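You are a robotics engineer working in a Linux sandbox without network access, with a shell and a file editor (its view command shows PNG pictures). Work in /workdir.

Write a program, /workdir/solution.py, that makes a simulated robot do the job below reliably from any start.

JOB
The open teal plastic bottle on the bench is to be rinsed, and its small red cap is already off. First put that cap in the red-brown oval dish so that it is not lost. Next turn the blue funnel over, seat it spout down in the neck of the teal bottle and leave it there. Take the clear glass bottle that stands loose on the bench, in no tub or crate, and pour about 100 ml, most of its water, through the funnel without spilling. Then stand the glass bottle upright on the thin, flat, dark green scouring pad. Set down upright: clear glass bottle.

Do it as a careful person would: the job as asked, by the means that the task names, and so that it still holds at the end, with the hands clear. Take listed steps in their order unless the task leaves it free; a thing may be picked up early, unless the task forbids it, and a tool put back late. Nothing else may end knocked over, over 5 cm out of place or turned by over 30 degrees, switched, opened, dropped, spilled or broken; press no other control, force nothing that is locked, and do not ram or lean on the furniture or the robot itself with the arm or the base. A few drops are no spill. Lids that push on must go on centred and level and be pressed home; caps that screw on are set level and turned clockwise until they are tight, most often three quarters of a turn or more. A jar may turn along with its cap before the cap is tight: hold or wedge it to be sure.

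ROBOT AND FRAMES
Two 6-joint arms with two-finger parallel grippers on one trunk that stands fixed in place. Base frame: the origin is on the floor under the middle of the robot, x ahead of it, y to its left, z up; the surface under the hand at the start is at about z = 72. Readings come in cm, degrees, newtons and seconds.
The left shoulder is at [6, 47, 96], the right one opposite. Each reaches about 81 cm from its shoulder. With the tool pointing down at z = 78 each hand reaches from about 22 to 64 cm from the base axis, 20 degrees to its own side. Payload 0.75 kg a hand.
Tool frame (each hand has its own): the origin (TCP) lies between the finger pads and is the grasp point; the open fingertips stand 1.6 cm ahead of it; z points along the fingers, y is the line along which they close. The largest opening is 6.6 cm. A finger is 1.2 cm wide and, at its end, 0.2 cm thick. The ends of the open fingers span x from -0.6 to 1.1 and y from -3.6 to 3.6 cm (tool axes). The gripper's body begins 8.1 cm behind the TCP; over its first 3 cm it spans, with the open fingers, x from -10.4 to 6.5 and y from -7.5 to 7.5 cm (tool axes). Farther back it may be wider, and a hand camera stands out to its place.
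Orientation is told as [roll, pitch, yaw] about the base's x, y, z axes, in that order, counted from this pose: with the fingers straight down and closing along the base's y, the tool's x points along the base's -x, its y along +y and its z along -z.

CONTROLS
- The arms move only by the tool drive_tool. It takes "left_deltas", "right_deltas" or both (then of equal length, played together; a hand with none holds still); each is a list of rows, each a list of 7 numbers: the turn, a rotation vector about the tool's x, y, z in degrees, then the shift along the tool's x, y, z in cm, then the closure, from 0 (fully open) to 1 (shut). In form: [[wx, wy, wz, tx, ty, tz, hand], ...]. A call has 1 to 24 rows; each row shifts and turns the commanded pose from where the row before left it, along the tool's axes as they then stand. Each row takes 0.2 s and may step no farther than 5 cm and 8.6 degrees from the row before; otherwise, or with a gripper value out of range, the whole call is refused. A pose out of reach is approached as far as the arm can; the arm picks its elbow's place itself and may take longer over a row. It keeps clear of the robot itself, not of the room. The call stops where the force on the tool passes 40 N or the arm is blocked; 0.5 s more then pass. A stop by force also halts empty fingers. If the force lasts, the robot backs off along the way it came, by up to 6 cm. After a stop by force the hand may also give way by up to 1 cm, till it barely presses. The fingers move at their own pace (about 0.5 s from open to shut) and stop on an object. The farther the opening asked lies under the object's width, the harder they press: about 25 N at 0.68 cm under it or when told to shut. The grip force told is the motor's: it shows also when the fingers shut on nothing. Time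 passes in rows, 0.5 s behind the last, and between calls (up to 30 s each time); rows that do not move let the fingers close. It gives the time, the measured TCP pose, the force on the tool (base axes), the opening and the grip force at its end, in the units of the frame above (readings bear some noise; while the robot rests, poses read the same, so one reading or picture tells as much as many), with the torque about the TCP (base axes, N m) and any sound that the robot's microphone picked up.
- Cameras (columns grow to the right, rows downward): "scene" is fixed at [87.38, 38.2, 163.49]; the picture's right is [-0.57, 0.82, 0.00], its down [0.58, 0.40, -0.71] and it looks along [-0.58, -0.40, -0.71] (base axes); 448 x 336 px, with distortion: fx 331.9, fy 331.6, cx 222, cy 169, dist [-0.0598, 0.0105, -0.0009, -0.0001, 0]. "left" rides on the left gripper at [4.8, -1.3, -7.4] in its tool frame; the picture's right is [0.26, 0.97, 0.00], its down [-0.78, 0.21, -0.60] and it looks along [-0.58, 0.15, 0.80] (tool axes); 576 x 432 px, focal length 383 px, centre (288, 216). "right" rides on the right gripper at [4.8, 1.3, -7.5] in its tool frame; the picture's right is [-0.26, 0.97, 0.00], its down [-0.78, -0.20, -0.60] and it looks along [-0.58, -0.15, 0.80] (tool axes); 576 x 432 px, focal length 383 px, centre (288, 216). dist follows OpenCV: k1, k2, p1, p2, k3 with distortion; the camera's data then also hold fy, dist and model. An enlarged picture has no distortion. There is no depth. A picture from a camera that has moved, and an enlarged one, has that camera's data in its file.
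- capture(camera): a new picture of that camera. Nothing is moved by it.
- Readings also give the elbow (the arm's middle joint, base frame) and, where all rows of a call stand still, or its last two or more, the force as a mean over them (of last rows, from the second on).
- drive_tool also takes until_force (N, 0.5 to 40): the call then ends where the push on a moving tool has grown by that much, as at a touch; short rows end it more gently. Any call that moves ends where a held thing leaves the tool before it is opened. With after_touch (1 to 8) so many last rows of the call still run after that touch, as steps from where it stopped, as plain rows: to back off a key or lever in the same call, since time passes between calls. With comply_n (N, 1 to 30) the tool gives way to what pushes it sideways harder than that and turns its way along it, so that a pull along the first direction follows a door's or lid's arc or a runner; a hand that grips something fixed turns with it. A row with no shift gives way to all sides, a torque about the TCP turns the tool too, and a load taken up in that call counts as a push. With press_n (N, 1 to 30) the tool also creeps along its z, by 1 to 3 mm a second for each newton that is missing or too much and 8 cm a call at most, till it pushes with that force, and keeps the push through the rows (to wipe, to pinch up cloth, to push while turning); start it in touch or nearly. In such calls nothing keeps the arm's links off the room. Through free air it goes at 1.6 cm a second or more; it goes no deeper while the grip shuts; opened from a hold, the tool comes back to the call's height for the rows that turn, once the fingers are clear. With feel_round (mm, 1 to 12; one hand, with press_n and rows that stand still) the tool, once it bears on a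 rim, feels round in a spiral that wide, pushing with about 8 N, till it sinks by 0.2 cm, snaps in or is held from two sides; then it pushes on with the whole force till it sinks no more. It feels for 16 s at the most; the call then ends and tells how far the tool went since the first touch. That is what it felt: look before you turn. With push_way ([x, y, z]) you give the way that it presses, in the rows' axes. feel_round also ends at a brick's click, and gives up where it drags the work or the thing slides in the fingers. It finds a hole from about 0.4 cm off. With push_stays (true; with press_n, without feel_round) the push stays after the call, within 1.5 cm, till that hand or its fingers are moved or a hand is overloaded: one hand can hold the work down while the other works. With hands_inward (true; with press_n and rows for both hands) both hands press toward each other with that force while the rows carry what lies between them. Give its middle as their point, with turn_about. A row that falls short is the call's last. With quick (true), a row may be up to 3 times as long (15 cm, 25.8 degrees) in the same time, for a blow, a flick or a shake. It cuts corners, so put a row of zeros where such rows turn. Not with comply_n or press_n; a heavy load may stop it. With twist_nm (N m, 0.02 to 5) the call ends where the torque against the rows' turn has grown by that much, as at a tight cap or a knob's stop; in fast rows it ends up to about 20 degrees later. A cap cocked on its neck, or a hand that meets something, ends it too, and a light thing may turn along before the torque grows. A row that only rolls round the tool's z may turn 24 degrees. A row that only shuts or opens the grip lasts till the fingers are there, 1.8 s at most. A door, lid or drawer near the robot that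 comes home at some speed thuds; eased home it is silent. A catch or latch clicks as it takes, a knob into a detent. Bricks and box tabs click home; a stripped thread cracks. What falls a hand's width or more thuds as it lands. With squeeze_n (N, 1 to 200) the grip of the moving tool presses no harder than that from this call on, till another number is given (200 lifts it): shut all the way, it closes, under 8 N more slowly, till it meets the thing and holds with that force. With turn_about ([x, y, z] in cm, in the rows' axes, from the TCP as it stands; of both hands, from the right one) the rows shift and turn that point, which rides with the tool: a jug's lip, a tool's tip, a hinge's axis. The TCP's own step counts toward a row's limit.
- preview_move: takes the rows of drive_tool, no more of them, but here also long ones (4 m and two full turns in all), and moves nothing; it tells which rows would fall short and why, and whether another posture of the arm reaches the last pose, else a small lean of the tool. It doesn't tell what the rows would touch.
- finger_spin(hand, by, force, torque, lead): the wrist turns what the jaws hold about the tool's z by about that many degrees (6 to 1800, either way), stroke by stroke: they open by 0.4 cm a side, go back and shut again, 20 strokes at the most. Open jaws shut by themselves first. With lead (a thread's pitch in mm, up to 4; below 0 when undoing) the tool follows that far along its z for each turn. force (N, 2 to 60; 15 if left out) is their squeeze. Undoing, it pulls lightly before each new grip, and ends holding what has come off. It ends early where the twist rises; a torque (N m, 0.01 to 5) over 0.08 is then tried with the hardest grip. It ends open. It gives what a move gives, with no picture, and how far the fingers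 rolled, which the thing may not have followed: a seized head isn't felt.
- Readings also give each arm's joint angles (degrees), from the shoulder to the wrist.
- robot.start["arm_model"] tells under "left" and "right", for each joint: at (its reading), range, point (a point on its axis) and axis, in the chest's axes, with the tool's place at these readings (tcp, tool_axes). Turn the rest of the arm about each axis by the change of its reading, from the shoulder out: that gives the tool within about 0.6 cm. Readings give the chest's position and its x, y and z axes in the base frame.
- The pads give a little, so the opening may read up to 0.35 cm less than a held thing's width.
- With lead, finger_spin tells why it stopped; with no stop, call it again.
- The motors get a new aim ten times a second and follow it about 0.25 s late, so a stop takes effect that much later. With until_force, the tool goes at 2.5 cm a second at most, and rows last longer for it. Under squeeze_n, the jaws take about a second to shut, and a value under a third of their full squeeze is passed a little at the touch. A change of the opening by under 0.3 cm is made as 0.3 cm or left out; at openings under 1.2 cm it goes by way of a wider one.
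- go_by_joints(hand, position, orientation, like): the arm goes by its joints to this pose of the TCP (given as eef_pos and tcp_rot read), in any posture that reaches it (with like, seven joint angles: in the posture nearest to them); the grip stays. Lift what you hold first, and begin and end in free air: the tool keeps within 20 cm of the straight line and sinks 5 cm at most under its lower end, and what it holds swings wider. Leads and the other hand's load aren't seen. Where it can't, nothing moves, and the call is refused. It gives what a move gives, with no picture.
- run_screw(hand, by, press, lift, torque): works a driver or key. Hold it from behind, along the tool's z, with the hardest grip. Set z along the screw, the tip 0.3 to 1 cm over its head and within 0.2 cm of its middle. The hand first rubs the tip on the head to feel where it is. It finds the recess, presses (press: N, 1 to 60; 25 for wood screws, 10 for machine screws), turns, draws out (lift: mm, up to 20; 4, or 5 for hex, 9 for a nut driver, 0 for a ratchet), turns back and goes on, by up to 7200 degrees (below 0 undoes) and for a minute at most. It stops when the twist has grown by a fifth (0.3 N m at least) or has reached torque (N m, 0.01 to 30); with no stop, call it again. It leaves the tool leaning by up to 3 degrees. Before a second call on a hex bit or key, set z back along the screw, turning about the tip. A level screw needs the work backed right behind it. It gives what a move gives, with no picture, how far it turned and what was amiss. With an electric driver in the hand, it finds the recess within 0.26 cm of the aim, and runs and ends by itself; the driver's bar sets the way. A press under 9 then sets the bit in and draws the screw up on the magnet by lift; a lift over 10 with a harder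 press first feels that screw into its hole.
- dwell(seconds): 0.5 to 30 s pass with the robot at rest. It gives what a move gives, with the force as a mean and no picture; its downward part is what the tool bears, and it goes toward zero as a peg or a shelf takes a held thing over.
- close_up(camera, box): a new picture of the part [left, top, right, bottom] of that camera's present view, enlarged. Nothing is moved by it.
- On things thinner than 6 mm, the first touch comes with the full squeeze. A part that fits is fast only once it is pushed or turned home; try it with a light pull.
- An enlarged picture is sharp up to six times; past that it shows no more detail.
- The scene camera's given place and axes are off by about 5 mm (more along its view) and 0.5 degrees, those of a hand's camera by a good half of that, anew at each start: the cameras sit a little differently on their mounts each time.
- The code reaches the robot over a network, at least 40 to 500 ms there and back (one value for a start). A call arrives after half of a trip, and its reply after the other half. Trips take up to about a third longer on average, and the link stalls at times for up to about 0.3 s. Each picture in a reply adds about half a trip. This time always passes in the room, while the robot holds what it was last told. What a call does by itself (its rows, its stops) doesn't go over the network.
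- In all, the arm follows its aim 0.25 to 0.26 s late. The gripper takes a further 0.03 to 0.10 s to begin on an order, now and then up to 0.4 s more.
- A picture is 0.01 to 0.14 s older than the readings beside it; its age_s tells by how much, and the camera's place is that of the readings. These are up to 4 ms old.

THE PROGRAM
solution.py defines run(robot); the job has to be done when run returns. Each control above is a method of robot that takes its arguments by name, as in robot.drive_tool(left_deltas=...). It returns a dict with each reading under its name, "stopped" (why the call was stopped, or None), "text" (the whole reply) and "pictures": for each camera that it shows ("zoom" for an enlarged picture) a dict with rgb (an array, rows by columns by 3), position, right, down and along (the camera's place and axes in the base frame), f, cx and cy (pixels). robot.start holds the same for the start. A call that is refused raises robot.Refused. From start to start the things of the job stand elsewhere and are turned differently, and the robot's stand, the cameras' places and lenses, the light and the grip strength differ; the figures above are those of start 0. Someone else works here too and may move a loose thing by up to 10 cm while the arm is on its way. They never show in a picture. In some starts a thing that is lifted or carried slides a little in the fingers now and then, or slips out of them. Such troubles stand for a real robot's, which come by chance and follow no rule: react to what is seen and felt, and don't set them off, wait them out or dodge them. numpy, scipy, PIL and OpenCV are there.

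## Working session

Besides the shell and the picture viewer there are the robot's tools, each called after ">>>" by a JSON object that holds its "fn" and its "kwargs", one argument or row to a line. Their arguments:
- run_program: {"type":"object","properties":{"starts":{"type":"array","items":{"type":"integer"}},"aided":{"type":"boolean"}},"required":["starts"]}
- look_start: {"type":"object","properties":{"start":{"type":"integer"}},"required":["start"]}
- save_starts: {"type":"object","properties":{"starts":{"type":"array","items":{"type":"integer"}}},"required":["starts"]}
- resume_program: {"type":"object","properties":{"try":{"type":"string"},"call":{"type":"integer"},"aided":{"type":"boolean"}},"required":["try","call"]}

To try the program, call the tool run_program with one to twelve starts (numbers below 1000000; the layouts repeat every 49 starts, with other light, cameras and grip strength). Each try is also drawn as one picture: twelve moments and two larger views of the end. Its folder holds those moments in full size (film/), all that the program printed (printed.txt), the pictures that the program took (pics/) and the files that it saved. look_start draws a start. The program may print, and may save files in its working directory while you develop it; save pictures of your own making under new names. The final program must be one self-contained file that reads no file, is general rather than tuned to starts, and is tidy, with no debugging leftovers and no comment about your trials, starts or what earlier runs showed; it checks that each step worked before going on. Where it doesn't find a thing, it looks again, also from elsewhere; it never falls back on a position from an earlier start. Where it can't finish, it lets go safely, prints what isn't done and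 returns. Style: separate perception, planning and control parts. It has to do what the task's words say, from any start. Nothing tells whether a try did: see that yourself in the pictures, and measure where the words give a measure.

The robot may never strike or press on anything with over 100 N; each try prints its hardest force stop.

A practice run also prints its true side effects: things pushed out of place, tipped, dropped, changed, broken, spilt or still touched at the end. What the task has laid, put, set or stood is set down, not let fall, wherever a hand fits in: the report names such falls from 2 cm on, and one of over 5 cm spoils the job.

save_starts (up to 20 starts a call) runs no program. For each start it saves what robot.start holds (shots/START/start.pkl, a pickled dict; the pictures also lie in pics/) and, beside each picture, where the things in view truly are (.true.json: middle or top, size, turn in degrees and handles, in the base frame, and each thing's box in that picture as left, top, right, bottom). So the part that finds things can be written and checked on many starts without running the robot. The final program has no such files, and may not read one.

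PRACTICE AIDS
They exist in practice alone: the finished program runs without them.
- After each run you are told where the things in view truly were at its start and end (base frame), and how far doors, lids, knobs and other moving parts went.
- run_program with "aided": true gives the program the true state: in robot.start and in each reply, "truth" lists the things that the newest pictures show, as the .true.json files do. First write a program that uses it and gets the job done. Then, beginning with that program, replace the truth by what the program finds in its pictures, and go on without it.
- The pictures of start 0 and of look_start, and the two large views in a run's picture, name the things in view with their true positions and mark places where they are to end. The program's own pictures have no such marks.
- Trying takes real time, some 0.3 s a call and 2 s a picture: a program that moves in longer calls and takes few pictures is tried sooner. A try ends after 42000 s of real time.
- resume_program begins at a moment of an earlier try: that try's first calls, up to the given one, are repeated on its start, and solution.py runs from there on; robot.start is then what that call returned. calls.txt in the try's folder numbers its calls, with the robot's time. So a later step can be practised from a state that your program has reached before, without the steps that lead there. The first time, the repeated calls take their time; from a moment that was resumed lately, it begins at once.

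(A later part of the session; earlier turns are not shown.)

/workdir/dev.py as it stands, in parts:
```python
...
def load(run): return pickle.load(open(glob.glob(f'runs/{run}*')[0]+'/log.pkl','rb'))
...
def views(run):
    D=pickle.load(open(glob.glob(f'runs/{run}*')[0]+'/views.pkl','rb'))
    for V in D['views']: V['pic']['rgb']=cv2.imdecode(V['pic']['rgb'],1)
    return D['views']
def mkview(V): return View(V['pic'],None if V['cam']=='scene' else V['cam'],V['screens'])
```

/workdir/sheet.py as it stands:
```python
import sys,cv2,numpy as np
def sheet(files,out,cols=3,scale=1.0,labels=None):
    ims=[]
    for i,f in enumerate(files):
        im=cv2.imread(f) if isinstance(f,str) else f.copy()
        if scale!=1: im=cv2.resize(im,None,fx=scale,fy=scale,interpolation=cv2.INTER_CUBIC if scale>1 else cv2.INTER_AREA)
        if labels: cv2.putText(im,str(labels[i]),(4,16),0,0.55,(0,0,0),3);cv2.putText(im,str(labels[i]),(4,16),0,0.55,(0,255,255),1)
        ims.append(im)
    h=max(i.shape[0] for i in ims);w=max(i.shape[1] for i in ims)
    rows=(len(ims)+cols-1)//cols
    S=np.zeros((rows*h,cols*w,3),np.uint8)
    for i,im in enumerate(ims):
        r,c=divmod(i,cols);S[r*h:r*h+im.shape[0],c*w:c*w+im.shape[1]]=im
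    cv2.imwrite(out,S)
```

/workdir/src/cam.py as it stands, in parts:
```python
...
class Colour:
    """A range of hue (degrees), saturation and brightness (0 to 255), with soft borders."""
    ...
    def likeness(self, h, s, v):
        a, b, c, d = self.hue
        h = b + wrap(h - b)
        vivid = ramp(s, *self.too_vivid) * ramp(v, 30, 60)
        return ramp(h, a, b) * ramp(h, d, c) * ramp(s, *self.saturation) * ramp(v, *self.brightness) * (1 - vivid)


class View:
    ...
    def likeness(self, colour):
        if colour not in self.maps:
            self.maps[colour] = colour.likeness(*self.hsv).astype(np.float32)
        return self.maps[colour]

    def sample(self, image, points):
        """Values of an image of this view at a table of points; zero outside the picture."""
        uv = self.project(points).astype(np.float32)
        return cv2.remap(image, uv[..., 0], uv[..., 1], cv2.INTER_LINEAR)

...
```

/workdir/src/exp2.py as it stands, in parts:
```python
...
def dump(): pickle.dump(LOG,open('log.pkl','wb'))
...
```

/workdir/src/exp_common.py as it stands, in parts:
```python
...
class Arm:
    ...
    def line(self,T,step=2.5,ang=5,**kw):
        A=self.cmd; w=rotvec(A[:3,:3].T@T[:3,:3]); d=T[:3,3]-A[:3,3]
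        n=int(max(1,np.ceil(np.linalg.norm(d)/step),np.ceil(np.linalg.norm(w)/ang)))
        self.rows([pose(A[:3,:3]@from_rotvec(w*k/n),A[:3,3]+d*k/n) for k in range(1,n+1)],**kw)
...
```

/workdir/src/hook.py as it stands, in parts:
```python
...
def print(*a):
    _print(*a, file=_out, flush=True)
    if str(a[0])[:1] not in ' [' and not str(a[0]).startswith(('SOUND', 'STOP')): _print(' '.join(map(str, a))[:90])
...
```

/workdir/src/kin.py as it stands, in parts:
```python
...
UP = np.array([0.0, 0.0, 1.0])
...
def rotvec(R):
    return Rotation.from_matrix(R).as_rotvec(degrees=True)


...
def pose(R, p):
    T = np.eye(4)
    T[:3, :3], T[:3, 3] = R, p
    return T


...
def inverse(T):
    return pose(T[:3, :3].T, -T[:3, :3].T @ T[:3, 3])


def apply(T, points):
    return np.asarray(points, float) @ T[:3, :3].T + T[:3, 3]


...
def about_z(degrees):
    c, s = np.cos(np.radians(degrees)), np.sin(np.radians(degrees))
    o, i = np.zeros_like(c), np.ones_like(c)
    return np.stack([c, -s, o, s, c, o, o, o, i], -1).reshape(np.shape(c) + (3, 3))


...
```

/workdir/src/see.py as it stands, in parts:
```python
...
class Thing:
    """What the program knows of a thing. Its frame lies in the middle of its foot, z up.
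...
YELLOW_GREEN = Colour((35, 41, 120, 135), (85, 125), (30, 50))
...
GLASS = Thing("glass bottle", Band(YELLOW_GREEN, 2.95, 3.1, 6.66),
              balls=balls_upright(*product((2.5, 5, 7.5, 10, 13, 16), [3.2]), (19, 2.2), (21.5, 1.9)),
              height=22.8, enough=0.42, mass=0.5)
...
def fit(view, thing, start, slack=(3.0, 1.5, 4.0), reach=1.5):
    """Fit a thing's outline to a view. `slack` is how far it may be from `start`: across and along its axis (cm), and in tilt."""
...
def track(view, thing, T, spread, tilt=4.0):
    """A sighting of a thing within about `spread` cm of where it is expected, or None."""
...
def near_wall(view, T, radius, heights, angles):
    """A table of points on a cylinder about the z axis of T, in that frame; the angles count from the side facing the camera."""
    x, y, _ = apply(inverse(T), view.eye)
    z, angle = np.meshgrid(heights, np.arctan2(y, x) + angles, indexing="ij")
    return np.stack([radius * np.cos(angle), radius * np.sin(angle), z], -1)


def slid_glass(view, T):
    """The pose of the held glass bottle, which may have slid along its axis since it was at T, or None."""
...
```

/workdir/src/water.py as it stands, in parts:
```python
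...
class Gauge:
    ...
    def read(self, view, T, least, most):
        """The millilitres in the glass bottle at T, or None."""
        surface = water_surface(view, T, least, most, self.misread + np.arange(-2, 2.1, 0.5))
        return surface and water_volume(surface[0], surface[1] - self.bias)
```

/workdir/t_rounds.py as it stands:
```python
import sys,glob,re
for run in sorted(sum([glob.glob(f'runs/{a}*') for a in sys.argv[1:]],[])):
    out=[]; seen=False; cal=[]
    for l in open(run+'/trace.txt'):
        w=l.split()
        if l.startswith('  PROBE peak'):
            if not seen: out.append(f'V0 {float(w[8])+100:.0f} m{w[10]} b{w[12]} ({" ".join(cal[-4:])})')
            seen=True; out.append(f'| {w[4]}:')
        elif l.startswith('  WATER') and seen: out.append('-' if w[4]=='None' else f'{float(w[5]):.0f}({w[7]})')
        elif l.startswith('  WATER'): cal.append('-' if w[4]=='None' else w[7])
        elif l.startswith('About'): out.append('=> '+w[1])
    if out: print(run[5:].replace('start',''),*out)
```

View /workdir/tmp/a.png

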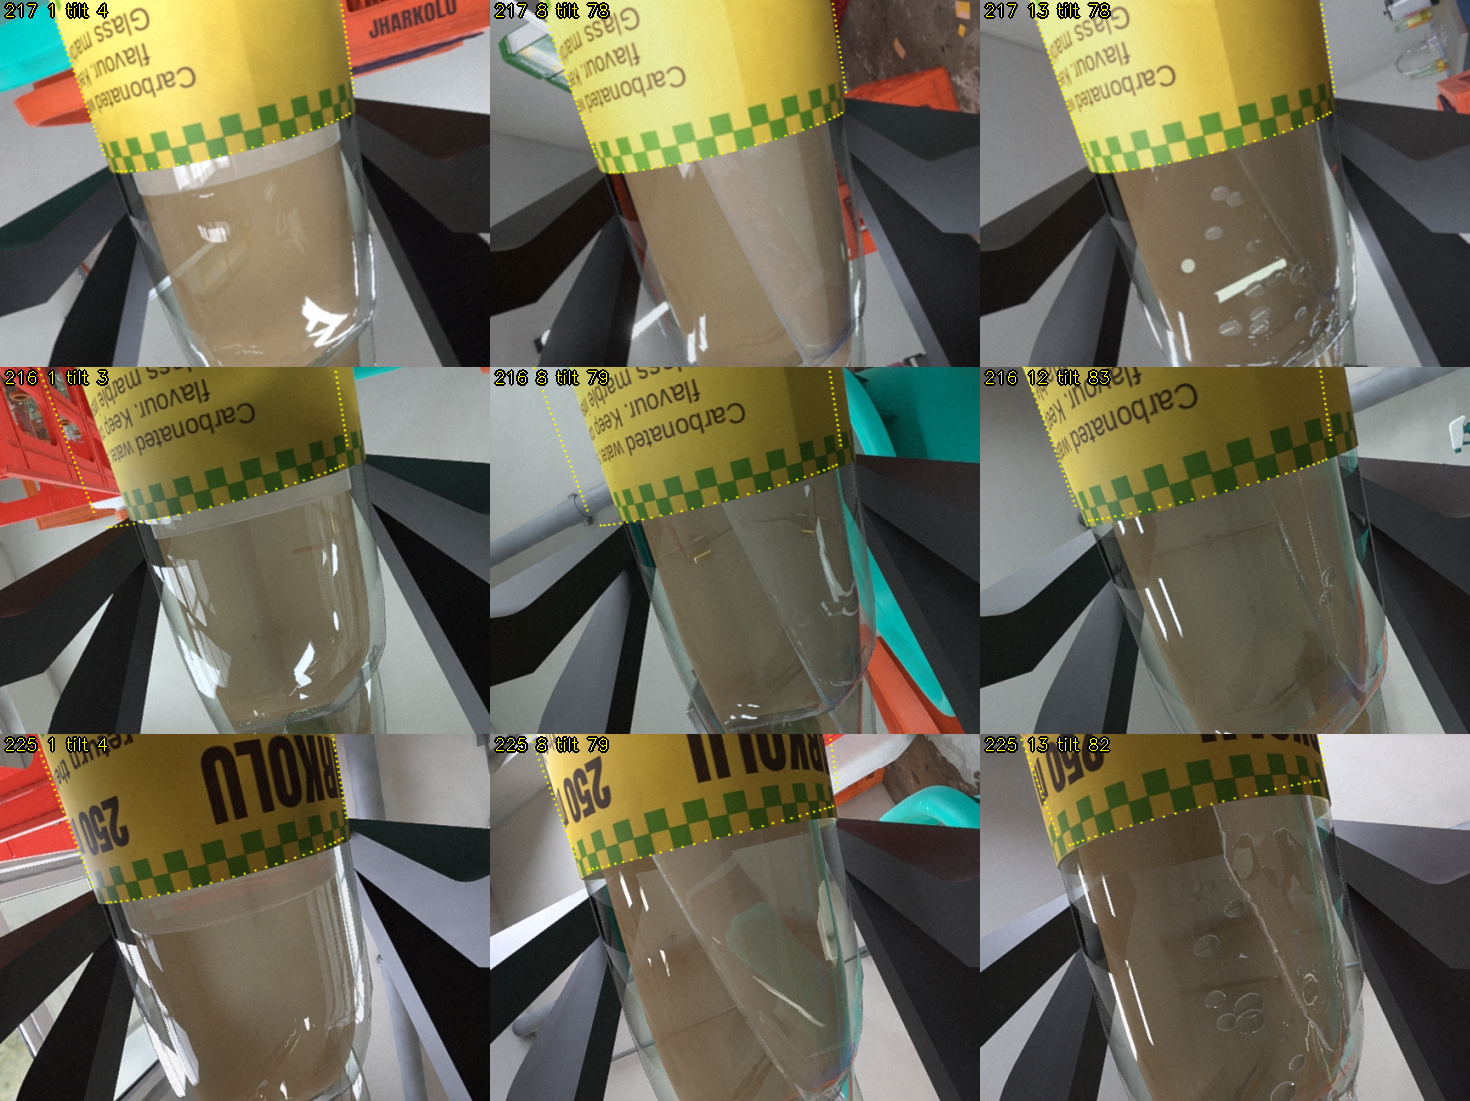

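```bash
cd /workdir && cat > t_truth.py <<'EOF'
# measured end level (ml) from the dev end pictures -> tmp/end.pkl
from dev import *
import re
out={}; ims=[];labs=[]
for run in sorted(sum([glob.glob(f'runs/{a}*') for a in sys.argv[1:]],[])):
    try: VV=views(run[5:])
    except Exception: continue
    E=[v for v in VV if v.get('tag')=='end']
    if not E: continue
    V=E[0]; v=mkview(V); s=track(v,GLASS,V['glass'],3.0)
    if s is None: continue
    T=s.T; zs=np.arange(3.6,-0.2,-0.02)
    wall=near_wall(v,T,2.5,zs,np.arange(-0.9,0.9,0.01)); rgb=v.sample(v.smooth,apply(T,wall))
    lab=v.sample(v.likeness(YELLOW_GREEN),apply(T,wall)).mean(1); top=np.where(lab>0.3)[0]; top=top.max() if len(top) else 0
    p=np.log(np.median(rgb[...,2],1)+4); d=np.array([p[i+1:i+6].mean()-p[i-5:i].mean() if top+8<i<125 else 0 for i in range(len(p))]); i=d.argmax()
    ml=(zs[i]-0.7)*19.6; lim=(zs[top+8]-0.7)*19.6; ok=d[i]>0.16 and i>top+9
    out[run[5:]]=(ml,True) if ok else (lim,False)
    im=np.clip(rgb*150/rgb[40:].mean(),0,255).astype(np.uint8)[...,::-1].copy()
    if ok: cv2.line(im,(160,i),(180,i),(0,0,255),1)
    ims.append(im); labs.append(f"{run[5:8]} {run[14:]} {'' if ok else '>'}{out[run[5:]][0]:.0f}")
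pickle.dump(out,open('tmp/end.pkl','wb')); sheet(ims,'tmp/a.png',8,1.0,labs)
EOF
python t_truth.py 031 036 037 038 041 042
```

```text
(no output)
```

View /workdir/tmp/a.png

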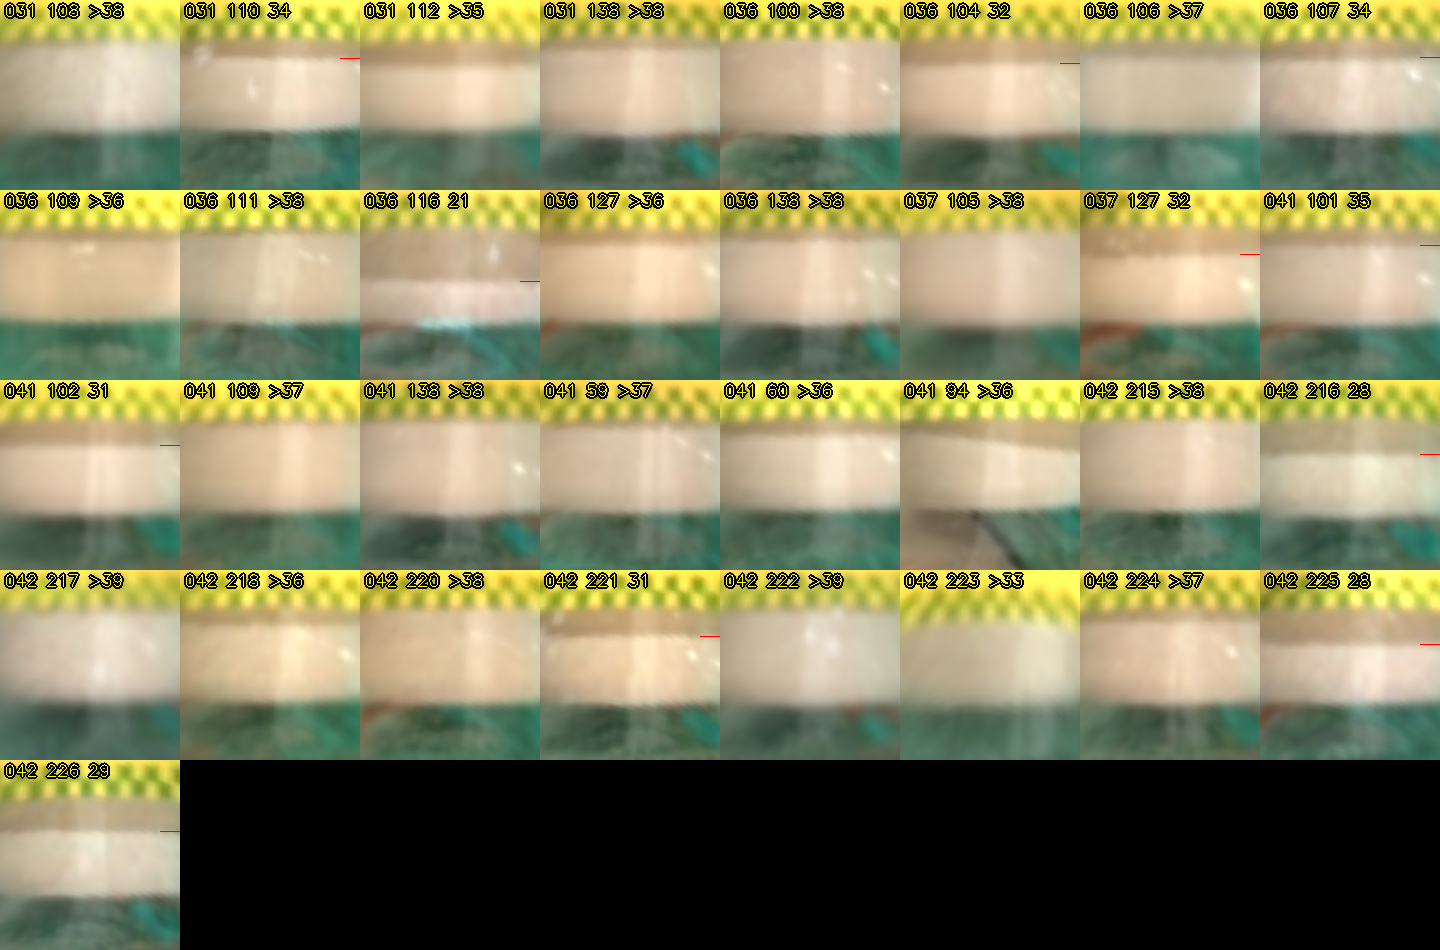

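```bash
cd /workdir && python t_rounds.py 036 037 | cut -c1-200; cat > t_gdata.py <<'EOF'
# cache the in-hand views of the pours: tmp/g_RUN.pkl
from dev import *
import re
for run in sorted(sum([glob.glob(f'runs/{a}*') for a in sys.argv[1:]],[])):
    txt=open(run+'/trace.txt').read() if os.path.exists(run+'/trace.txt') else ''
    ids=[int(a) for a in re.findall(r'WATER v(\d+)',txt)]
    if len(ids)<8: continue
    D=pickle.load(open(run+'/views.pkl','rb'))['views']
    H=[dict(V,id=i) for i,V in enumerate(D) if V['seen'] and V['seen'][0][0]=='hand' and i<=ids[-1]]
    S=[dict(V,id=i) for i,V in enumerate(D) if V['cam']=='right' and V['gap']>6.3 and V['seen'] and V['seen'][0][:2]==('track','glass bottle')][:3]
    pickle.dump(dict(hand=H,ids=ids,stand=S),open(f'tmp/g_{run[5:]}.pkl','wb'))
EOF
python t_gdata.py 031 036 037 038 041 042; ls tmp/g_* | wc -l
cat > g_new.py <<'EOF'
def label_sides(view, T):
    """The held glass bottle's pose, moved sideways and in depth so that the label's two sides lie where the view shows them."""
    label, eye = GLASS.patch, apply(inverse(T), view.eye)
    far, step = np.hypot(*eye[:2]), 0.1
    bearings = np.degrees(np.arctan2(-eye[1], -eye[0])) + np.arange(-36, 36, step)
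    ways = about_z(bearings)[:, :, 0]
    fan = eye * [1, 1, 0] + np.sqrt(far ** 2 - label.radius ** 2) * ways + np.linspace(label.high - 0.75, label.high - 0.25, 12)[:, None, None] * UP
    total = np.cumsum(view.sample(view.likeness(label.colour), apply(T, fan)).mean(0))
    rise = (total[40:] - 2 * total[20:-20] + total[:-40]) / 20
    half = len(rise) // 2
    left, right = rise[:half - 120].argmax(), half + 120 + rise[half + 120:].argmin()
    if min(rise[left], -rise[right]) < 0.35:
        return None
    middle, width = (bearings[20 + left] + bearings[20 + right] + step) / 2, (right - left) * step
    return T @ pose(np.eye(3), eye * [1, 1, 0] + label.radius / np.sin(np.radians(width / 2)) * about_z(middle)[:, 0])
EOF
cat > t_g3.py <<'EOF'
from dev import *
exec(open('g_new.py').read())
for f in sorted(glob.glob('tmp/g_0*.pkl')):
    D=pickle.load(open(f,'rb')); out=[]
    for V in D['hand']:
        V['pic']['rgb']=cv2.imdecode(V['pic']['rgb'],1); v=mkview(V); T=V['seen'][0][2]
        if T is None: out.append('x'); continue
        S=label_sides(v,T)
        out.append('-' if S is None else '%.2f,%.2f'%tuple(apply(inverse(T),S[:3,3])[:2]))
    print(f[6:-4].replace('start',''),*out[1::2])
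EOF
python t_g3.py
```

```text
036_100 V0 133 m0.0 b0.07 (0.0 0.0 0.0 0.0) | 92.4: 91(-2.0) | 94.3: 39(2.0) => 97
036_104 V0 122 m-0.2 b0.01 (0.5 0.0 -0.5 -0.5) | 94.0: 57(0.8) | 95.0: 36(1.2) | 95.4: 29(-0.3) | 96.0: 16(1.8) => 106
036_106 V0 131 m3.5 b-0.05 (3.5 3.5 3.5 3.5) | 93.1: 68(3.0) | 94.8: 36(3.5) | 94.8: - - 24(5.0) => 105
036_107 V0 131 m1.7 b-0.15 (2.0 2.0 1.5 1.0) | 92.7: 80(0.7) | 94.3: 34(3.7) | 94.8: 21(3.7) => 105
036_109 V0 133 m-3.5 b0.01 (-2.5 -3.5 -3.5 -3.5) | 93.1: 54(-1.5) | 93.6: 41(-2.0) | 93.7: 33(-2.0) => 101
036_111 V0 135 m-2.0 b0.03 (-2.0 -2.5 -2.0 -2.0) | 92.6: 91(-3.5) | 94.3: 47(-1.5) | 94.6: 35(-2.5) => 101
036_116 V0 136 m0.7 b0.09 (0.0 0.0 1.5 1.5) | 92.9: 60(2.7) | 93.7: - - 20(2.8) => 118
036_127 V0 131 m-4.5 b-0.07 (-4.0 -4.5 -4.5 -4.5) | 94.1: 48(-2.5) | 93.6: 42(-3.0) | 94.1: 34(-3.0) | 94.9: 26(-4.0) => 103
036_138 V0 134 m0.5 b0.05 (0.0 0.5 0.5 0.5) | 93.2: 61(2.0) | 93.5: 48(2.0) | 94.3: 36(0.5) => 101
037_102 V0 131 m2.5 b0.05 (3.5 2.5 2.0 2.5) | 93.2: 57(4.5) | 94.4: 37(2.5) => 96
037_105 V0 135 m-7.2 b0.15 (-7.5 -7.5 -7.0 -7.0) | 92.7: 61(-5.8) | 93.7: 42(-5.7) => 99
037_127 V0 130 m-4.5 b-0.07 (-4.0 -4.5 -5.0 -4.5) | 94.2: 49(-4.0) | 93.8: 39(-3.5) | 94.4: 36(-5.0) | 95.7: 28(-6.0) => 99
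35
031_107 x x x x x
031_108 1.44,-0.07 0.51,-0.23 0.13,-0.30 0.09,-0.32 0.12,-0.33
031_110 0.03,-0.06 0.02,-0.07 -0.03,-0.07 0.06,-0.12 0.01,-0.06
031_112 -0.56,0.15 -0.54,0.14 -0.54,0.14 -0.59,0.12 -0.97,0.08
031_138 0.47,0.00 -0.05,-0.09 -0.06,-0.11 -0.05,-0.11 -0.07,-0.15
036_100 -0.05,0.02 -0.04,0.06 -0.08,0.06 -0.10,0.04 -0.09,-0.01
036_104 0.46,0.20 0.31,0.26 0.30,0.27 0.36,0.33 0.33,0.32 0.36,0.33
036_106 -0.09,-0.15 -0.14,-0.08 -0.17,-0.07 -0.15,-0.06 -0.37,-0.04 -0.39,-0.07 -0.41,-0.06
036_107 0.06,0.21 0.10,0.16 0.07,0.17 0.08,0.10 0.04,0.11 0.07,0.14
036_109 1.42,0.24 0.67,0.09 0.10,-0.03 0.06,-0.02 0.06,-0.00 0.06,-0.01
036_111 0.17,-0.16 0.17,-0.20 0.14,-0.20 0.14,-0.17 0.14,-0.17 0.13,-0.13
036_116 0.48,-0.35 0.40,-0.27 0.39,-0.25 0.37,-0.23 0.48,-0.20 0.48,-0.23
036_127 0.70,0.40 0.61,0.37 0.13,0.25 0.12,0.30 0.13,0.30 -
036_138 1.39,0.24 -0.04,-0.07 -0.01,-0.08 -0.06,-0.07 -0.07,-0.12 -0.06,-0.13
037_102 1.73,0.44 0.06,0.10 0.06,0.02 -0.01,0.02 0.03,0.02
037_105 0.16,-0.04 0.13,-0.09 0.10,-0.08 0.11,-0.06 0.12,-0.15
037_127 0.86,0.36 1.05,0.47 0.32,0.28 0.31,0.28 - -
041_101 0.68,0.27 0.05,0.10 0.02,0.10 0.05,0.08 0.01,0.06 -0.02,0.05
041_102 1.73,0.52 0.29,0.14 0.07,0.04 0.03,0.04 0.05,0.01 0.09,-0.01
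041_109 1.51,0.19 0.67,0.08 0.08,-0.04 0.07,-0.04 0.04,0.01 0.04,-0.01
041_138 1.28,0.14 -0.01,-0.07 -0.02,-0.07 -0.00,-0.11 -0.04,-0.13 -0.03,-0.12
041_59 0.44,-0.08 0.28,-0.17 -0.14,-0.22 -0.17,-0.20 0.91,0.01
041_60 1.44,0.16 1.41,0.25 -0.01,-0.02 0.02,0.00 0.00,0.01 -0.04,0.01
041_94 1.11,0.35 1.12,0.30 0.02,0.05 -0.00,0.03 -0.02,-0.04 0.02,-0.03
042_215 0.03,-0.20 -0.02,-0.14 0.01,-0.12 -0.03,-0.13 -0.05,-0.11 -0.04,-0.11
042_216 - 1.33,0.60 0.61,0.41 0.59,0.39 0.58,0.38 -0.45,0.37
042_217 0.10,-0.02 0.09,0.00 0.08,-0.02 0.08,-0.01 0.10,-0.04 0.10,-0.06 0.07,-0.05
042_218 0.02,0.08 0.05,0.03 0.03,-0.03 -0.01,0.02 0.02,0.01 0.03,-0.03
042_220 0.05,-0.06 0.04,0.04 0.03,0.04 0.05,0.04 0.01,0.12 -0.01,0.09
042_221 1.23,0.36 0.05,0.10 0.01,0.01 0.07,0.05 0.02,-0.00 0.06,-0.01
042_222 1.07,0.31 1.11,0.31 -0.28,-0.04 -0.33,-0.05 -0.36,-0.02
042_223 -0.05,0.25 -0.11,0.31 -0.12,0.35 -0.13,0.35 -0.15,0.38 -0.17,0.39
042_224 1.01,0.18 0.11,0.00 0.11,-0.03 0.11,-0.03 0.10,-0.03 0.07,-0.00
042_225 0.93,0.19 1.26,0.14 1.23,0.14 0.18,-0.10 0.16,-0.10 0.13,-0.12 -0.08,-0.10
042_226 0.67,0.05 0.78,0.08 -0.18,-0.10 -0.20,-0.10 -0.20,-0.15 -0.37,-0.11
```

```bash
cd /workdir && cat > t_g4.py <<'EOF'
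from dev import *
exec(open('g_new.py').read())
ims=[];labs=[]
for a in sys.argv[1:]:
    run,ids=a.split(':'); D=pickle.load(open(f'tmp/g_{run[:4]}start{run[4:]}.pkl','rb'))
    for i in map(int,ids.split(',')):
        V=D['hand'][i]; V['pic']['rgb']=cv2.imdecode(V['pic']['rgb'],1); v=mkview(V); T=V['seen'][0][2]
        label, eye = GLASS.patch, apply(inverse(T), v.eye); far=np.hypot(*eye[:2])
        bearings = np.degrees(np.arctan2(-eye[1], -eye[0])) + np.arange(-36, 36, 0.16)
        fan = eye * [1, 1, 0] + np.sqrt(far ** 2 - label.radius ** 2) * about_z(bearings)[:, :, 0] + np.arange(7.2,3,-0.04)[:, None, None] * UP
        P=apply(T,fan); rgb=v.sample(v.smooth,P)[...,::-1]; L=v.sample(v.likeness(label.colour),P)
        im=np.vstack([rgb,np.repeat(255*L[...,None],3,-1)]).astype(np.uint8).copy()
        h=np.degrees(np.arcsin(2.95/far))/0.16
        for x in (225-h,225+h): cv2.line(im,(int(x),0),(int(x),10),(0,0,255))
        ims.append(im); labs.append(f'{run} {i}')
sheet(ims,'tmp/a.png',3,1.0,labs)
EOF
python t_g4.py 042_225:1,3,13 042_222:1,3 041_102:1 041_60:1 042_216:1,3,11 036_127:1,11 041_59:9 037_127:9 031_112:9
```

```text
(no output)
```

View /workdir/tmp/a.png

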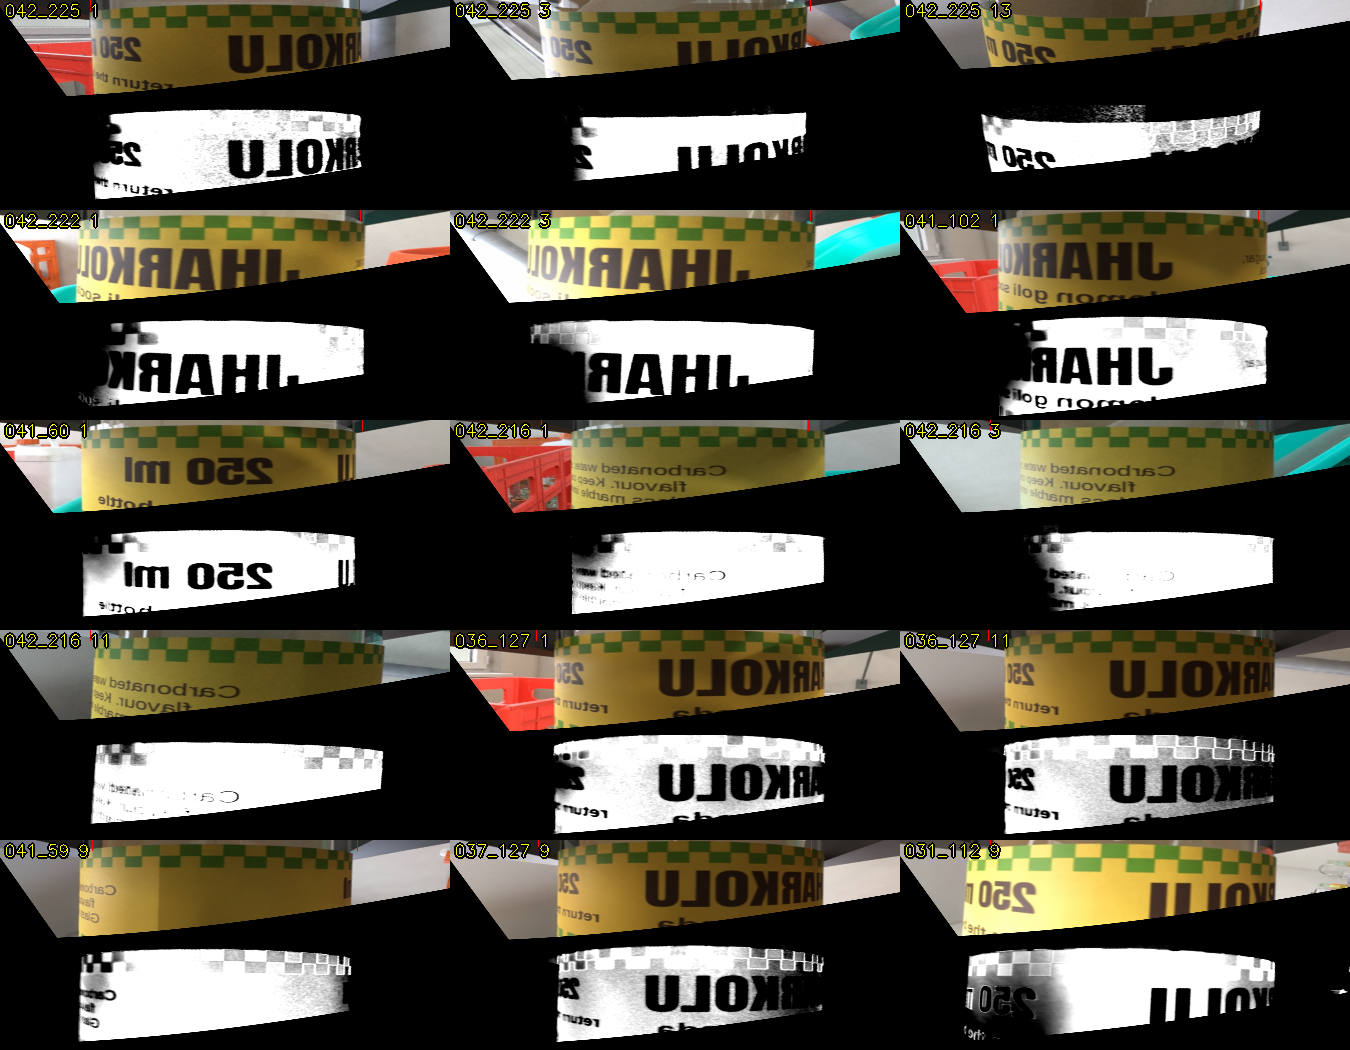

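```bash
cd /workdir && cat > g_new.py <<'EOF'
PALE_YELLOW_GREEN = Colour((29, 36, 125, 140), (35, 65), (25, 40))
class Hem(Band):
    def outline(self, T, eye, count):
        points, normals = super().outline(T, eye, count)
        return points[count // 4:], normals[count // 4:]
class Band2(Band):
    def outline(self, T, eye, count):
        points, normals = super().outline(T, eye, count)
        k = np.r_[0:count // 4, count // 2:count]
        return points[k], normals[k]
HEM = Thing("hem", Band2(PALE_YELLOW_GREEN, 2.95, 5.2, 6.66), GLASS.balls, 15.6)
def held_glass(view, T):
    T = slid_glass(view, T)
    if T is None: return None
    return max((fit(view, HEM, T, (0.5, 0.5, 8.0), reach) for reach in (0.15, 0.3, 0.6)), key=lambda s: s.support)
EOF
cat > t_g3.py <<'EOF'
from dev import *
exec(open('g_new.py').read())
for f in sorted(glob.glob('tmp/g_0*.pkl')):
    D=pickle.load(open(f,'rb')); out=[]
    for V in D['hand'][1::3]+D['hand'][-1:]:
        V['pic']['rgb']=cv2.imdecode(V['pic']['rgb'],1) if V['pic']['rgb'].ndim<3 else V['pic']['rgb']; v=mkview(V); T=V['seen'][0][2]
        if T is None: out.append('x'); continue
        S=held_glass(v,T); E=inverse(T)@S.T
        out.append('[%.2f %.2f %.2f r%.0f p%.0f s%.2f]'%(*(apply(E,6.66*UP)-6.66*UP),*rotvec(E[:3,:3])[:2],S.support))
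    print(f[6:-4].replace('start',''),*out)
EOF
python t_g3.py
```

```text
031_107 x x x x x
031_108 [0.06 -0.27 0.08 r-0 p-1 s0.49] [-0.00 -0.27 0.09 r-1 p-1 s0.94] [0.03 -0.30 0.06 r-0 p-0 s0.84] [0.04 -0.29 0.11 r-2 p-0 s0.74]
031_110 [0.01 -0.03 0.07 r-1 p-1 s0.92] [0.06 -0.02 0.05 r-1 p-0 s0.84] [0.05 -0.08 0.07 r-1 p-1 s0.81] [0.01 -0.04 0.00 r-1 p-1 s0.68] [0.01 -0.04 0.00 r-1 p-1 s0.68]
031_112 [-0.57 0.17 -0.21 r-1 p3 s0.91] [-0.52 0.19 -0.14 r-4 p2 s0.89] [-0.53 0.11 -0.24 r-1 p4 s0.91] [-0.99 0.10 -0.11 r-2 p2 s0.74]
031_138 [-0.04 -0.08 0.02 r-1 p0 s0.91] [-0.05 -0.11 -0.02 r-0 p1 s0.86] [-0.09 -0.09 0.03 r-1 p-0 s0.77] [-0.11 -0.11 -0.00 r1 p-1 s0.67] [-0.11 -0.11 -0.00 r1 p-1 s0.67]
036_100 [-0.08 0.02 0.05 r-0 p-1 s1.00] [-0.13 0.07 0.02 r0 p-1 s0.92] [-0.14 0.06 0.02 r0 p-1 s0.89] [-0.13 0.02 0.01 r0 p-1 s0.82] [-0.13 0.02 0.01 r0 p-1 s0.82]
036_104 [0.43 0.22 0.12 r-0 p-1 s0.95] [0.25 0.29 0.21 r-0 p-4 s0.96] [0.31 0.34 0.05 r-0 p-0 s0.90] [0.26 0.33 0.18 r-0 p-3 s0.75] [0.30 0.32 0.16 r-0 p-3 s0.78]
036_106 [-0.12 -0.14 0.01 r0 p0 s0.99] [-0.22 -0.08 0.04 r0 p-1 s0.85] [-0.17 -0.07 0.03 r0 p-1 s0.98] [-0.42 -0.05 -0.15 r-0 p2 s0.84] [-0.44 -0.04 -0.10 r-1 p1 s0.86] [-0.44 -0.04 -0.10 r-1 p1 s0.86]
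036_107 [0.03 0.22 0.03 r-1 p0 s1.02] [-0.04 0.18 0.03 r-0 p-1 s0.96] [0.01 0.13 -0.00 r0 p0 s0.94] [-0.00 0.14 0.08 r-0 p-1 s0.87] [0.00 0.16 0.07 r-0 p-1 s0.88]
036_109 [0.03 -0.04 -0.00 r-1 p1 s0.73] [0.06 -0.01 -0.12 r-2 p3 s0.82] [0.06 0.01 -0.07 r-1 p2 s0.85] [0.01 0.02 -0.00 r-0 p-0 s0.81] [0.02 0.00 0.04 r-1 p-0 s0.81]
036_111 [0.12 -0.15 0.07 r-0 p-1 s0.99] [0.14 -0.16 -0.02 r0 p1 s0.88] [0.10 -0.16 0.03 r0 p-0 s0.88] [0.09 -0.16 0.07 r0 p-1 s0.80] [0.10 -0.11 0.06 r0 p-1 s0.82]
036_116 [0.41 -0.32 0.22 r-1 p-1 s1.00] [0.34 -0.24 0.13 r-1 p-1 s0.92] [0.39 -0.25 0.17 r-0 p-1 s0.90] [0.36 -0.21 0.37 r-1 p-6 s0.87] [0.34 -0.22 0.39 r-1 p-7 s0.94]
036_127 [0.52 0.10 0.26 r0 p-2 s0.67] [0.14 0.29 0.07 r0 p-0 s0.68] [0.40 0.12 0.18 r0 p-1 s0.62] [0.40 0.10 0.23 r0 p-2 s0.72] [0.04 0.30 0.09 r-0 p-1 s0.77]
036_138 [-0.13 -0.06 0.02 r0 p-0 s1.00] [-0.08 -0.05 -0.03 r-0 p1 s0.89] [-0.11 -0.06 0.03 r0 p-1 s0.87] [-0.11 -0.15 0.04 r1 p-1 s0.81] [-0.11 -0.13 0.06 r1 p-2 s0.76]
037_102 [0.00 -0.00 -0.00 r0 p0 s0.00] [0.03 0.08 0.02 r0 p-0 s0.69] [-0.00 0.02 0.02 r0 p-0 s0.62] [0.03 0.04 0.00 r0 p-0 s0.60] [0.03 0.04 0.00 r0 p-0 s0.60]
037_105 [0.12 -0.02 0.05 r-1 p0 s1.00] [0.09 -0.05 0.07 r-1 p-0 s0.90] [0.03 -0.03 0.07 r-0 p-1 s0.84] [0.00 -0.08 0.06 r-1 p-1 s0.60] [0.00 -0.08 0.06 r-1 p-1 s0.60]
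037_127 [0.34 0.23 0.11 r-1 p-0 s0.76] [0.56 0.33 0.04 r4 p-5 s0.48] [0.28 0.28 0.16 r1 p-2 s0.67] [0.81 0.04 0.32 r0 p-3 s0.64] [0.27 0.27 0.12 r1 p-2 s0.65]
041_101 [-0.02 0.03 0.06 r0 p-1 s0.87] [0.03 0.09 0.01 r-0 p0 s0.68] [0.04 0.09 0.02 r-0 p0 s0.59] [0.01 0.07 -0.00 r0 p0 s0.45] [0.02 0.05 -0.00 r-0 p0 s0.50]
041_102 [-0.04 0.15 -0.01 r0 p0 s0.39] [0.05 0.09 0.03 r-0 p0 s0.63] [0.02 0.05 0.03 r-0 p-0 s0.68] [0.04 0.02 0.03 r-0 p0 s0.65] [0.04 0.03 0.04 r-1 p0 s0.68]
041_109 [0.04 -0.10 0.04 r-0 p-0 s0.57] [0.02 0.01 0.04 r-1 p-0 s0.78] [0.03 -0.03 0.02 r-1 p0 s0.82] [-0.00 0.01 -0.00 r1 p1 s0.67] [0.00 -0.01 -0.00 r1 p1 s0.68]
041_138 [-0.19 -0.13 0.02 r-1 p-0 s1.00] [-0.04 -0.06 -0.03 r-1 p1 s0.88] [-0.07 -0.08 0.10 r-0 p-2 s0.87] [-0.12 -0.11 0.04 r1 p-1 s0.78] [-0.08 -0.12 0.05 r1 p-2 s0.79]
041_59 [-0.09 -0.22 0.07 r3 p2 s0.86] [-0.17 -0.20 -0.04 r-2 p1 s0.83] [-0.19 -0.17 -0.04 r-1 p1 s0.85] [-0.22 -0.15 0.03 r-1 p-0 s0.75] [-0.22 -0.15 0.03 r-1 p-0 s0.75]
041_60 [-0.02 -0.15 0.03 r0 p-0 s0.82] [0.00 0.00 -0.12 r-1 p3 s0.84] [-0.04 0.03 0.03 r-1 p-0 s0.86] [-0.05 0.03 -0.00 r-1 p-1 s0.69] [-0.07 0.04 -0.00 r-0 p-0 s0.74]
041_94 [-0.11 0.09 0.00 r0 p-0 s0.89] [-0.02 0.04 0.05 r-0 p-1 s0.80] [-0.04 0.04 -0.00 r-0 p0 s0.80] [-0.07 -0.01 0.03 r-0 p-0 s0.73] [-0.06 -0.01 0.02 r-0 p0 s0.75]
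042_215 [0.03 -0.19 -0.00 r0 p1 s1.01] [-0.05 -0.11 -0.01 r0 p1 s0.93] [-0.05 -0.10 -0.05 r-0 p1 s0.93] [-0.03 -0.12 -0.00 r-0 p1 s0.89] [-0.05 -0.10 -0.01 r0 p1 s0.89]
042_216 [0.50 0.46 0.12 r-0 p-1 s0.97] [0.54 0.44 0.10 r-0 p-1 s0.89] [0.51 0.41 0.14 r-1 p-1 s0.88] [0.06 0.40 0.09 r-1 p-1 s0.80] [-0.48 0.38 -0.09 r-3 p1 s0.86]
042_217 [0.04 -0.01 0.05 r-0 p-0 s1.02] [0.02 0.00 -0.01 r1 p0 s0.94] [0.02 -0.00 0.04 r0 p-0 s0.93] [0.02 -0.03 0.07 r0 p-1 s0.77] [-0.01 -0.04 -0.00 r0 p-1 s0.71] [-0.01 -0.04 -0.00 r0 p-1 s0.71]
042_218 [0.03 0.10 0.06 r-0 p-0 s0.75] [0.00 0.02 0.05 r1 p-1 s0.76] [-0.02 0.03 0.02 r-0 p-0 s0.82] [-0.02 0.01 -0.01 r-0 p0 s0.81] [-0.01 -0.00 0.02 r-0 p-0 s0.79]
042_220 [0.03 -0.04 0.13 r-1 p-2 s0.97] [0.00 0.00 0.14 r-0 p-2 s0.85] [0.02 0.09 0.11 r-3 p-2 s0.86] [-0.01 0.13 0.05 r-1 p-1 s0.82] [-0.04 0.09 0.04 r-1 p-1 s0.85]
042_221 [-0.02 0.11 -0.00 r0 p0 s0.87] [-0.01 0.05 0.05 r1 p-1 s0.76] [0.03 0.05 0.05 r1 p-1 s0.74] [-0.02 -0.01 0.05 r1 p-1 s0.69] [0.01 0.01 0.00 r-0 p-0 s0.70]
042_222 [-0.41 -0.00 -0.06 r-1 p1 s0.83] [-0.38 -0.01 0.11 r-2 p-2 s0.82] [-0.37 -0.00 0.11 r-2 p-2 s0.81] [-0.35 0.02 -0.01 r-3 p1 s0.81] [-0.35 0.02 -0.01 r-3 p1 s0.81]
042_223 [-0.07 0.25 0.02 r-0 p-0 s1.00] [-0.13 0.32 0.06 r0 p-1 s0.96] [-0.18 0.36 0.04 r-0 p-1 s0.95] [-0.19 0.39 -0.03 r0 p0 s0.81] [-0.20 0.39 -0.03 r0 p0 s0.81]
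042_224 [0.00 0.04 0.05 r1 p-0 s0.31] [0.07 0.01 0.00 r-0 p-2 s0.67] [0.09 -0.02 0.00 r-1 p-0 s0.65] [-0.36 0.20 -0.14 r1 p2 s0.53] [-0.31 0.15 -0.13 r1 p1 s0.49]
042_225 [0.43 0.12 0.23 r-0 p-3 s0.72] [0.38 -0.02 0.46 r3 p-5 s0.68] [0.08 -0.09 0.39 r-0 p-3 s0.89] [0.07 -0.10 0.19 r-2 p-3 s0.80] [-0.28 -0.06 0.42 r0 p-7 s0.69] [-0.28 -0.06 0.42 r0 p-7 s0.69]
042_226 [-0.29 -0.15 -0.04 r1 p-0 s0.95] [-0.23 -0.08 0.01 r0 p-1 s0.88] [-0.23 -0.09 -0.02 r0 p0 s0.85] [-0.26 -0.13 0.00 r-0 p-0 s0.79] [-0.62 -0.09 0.21 r-1 p-4 s0.73]
```

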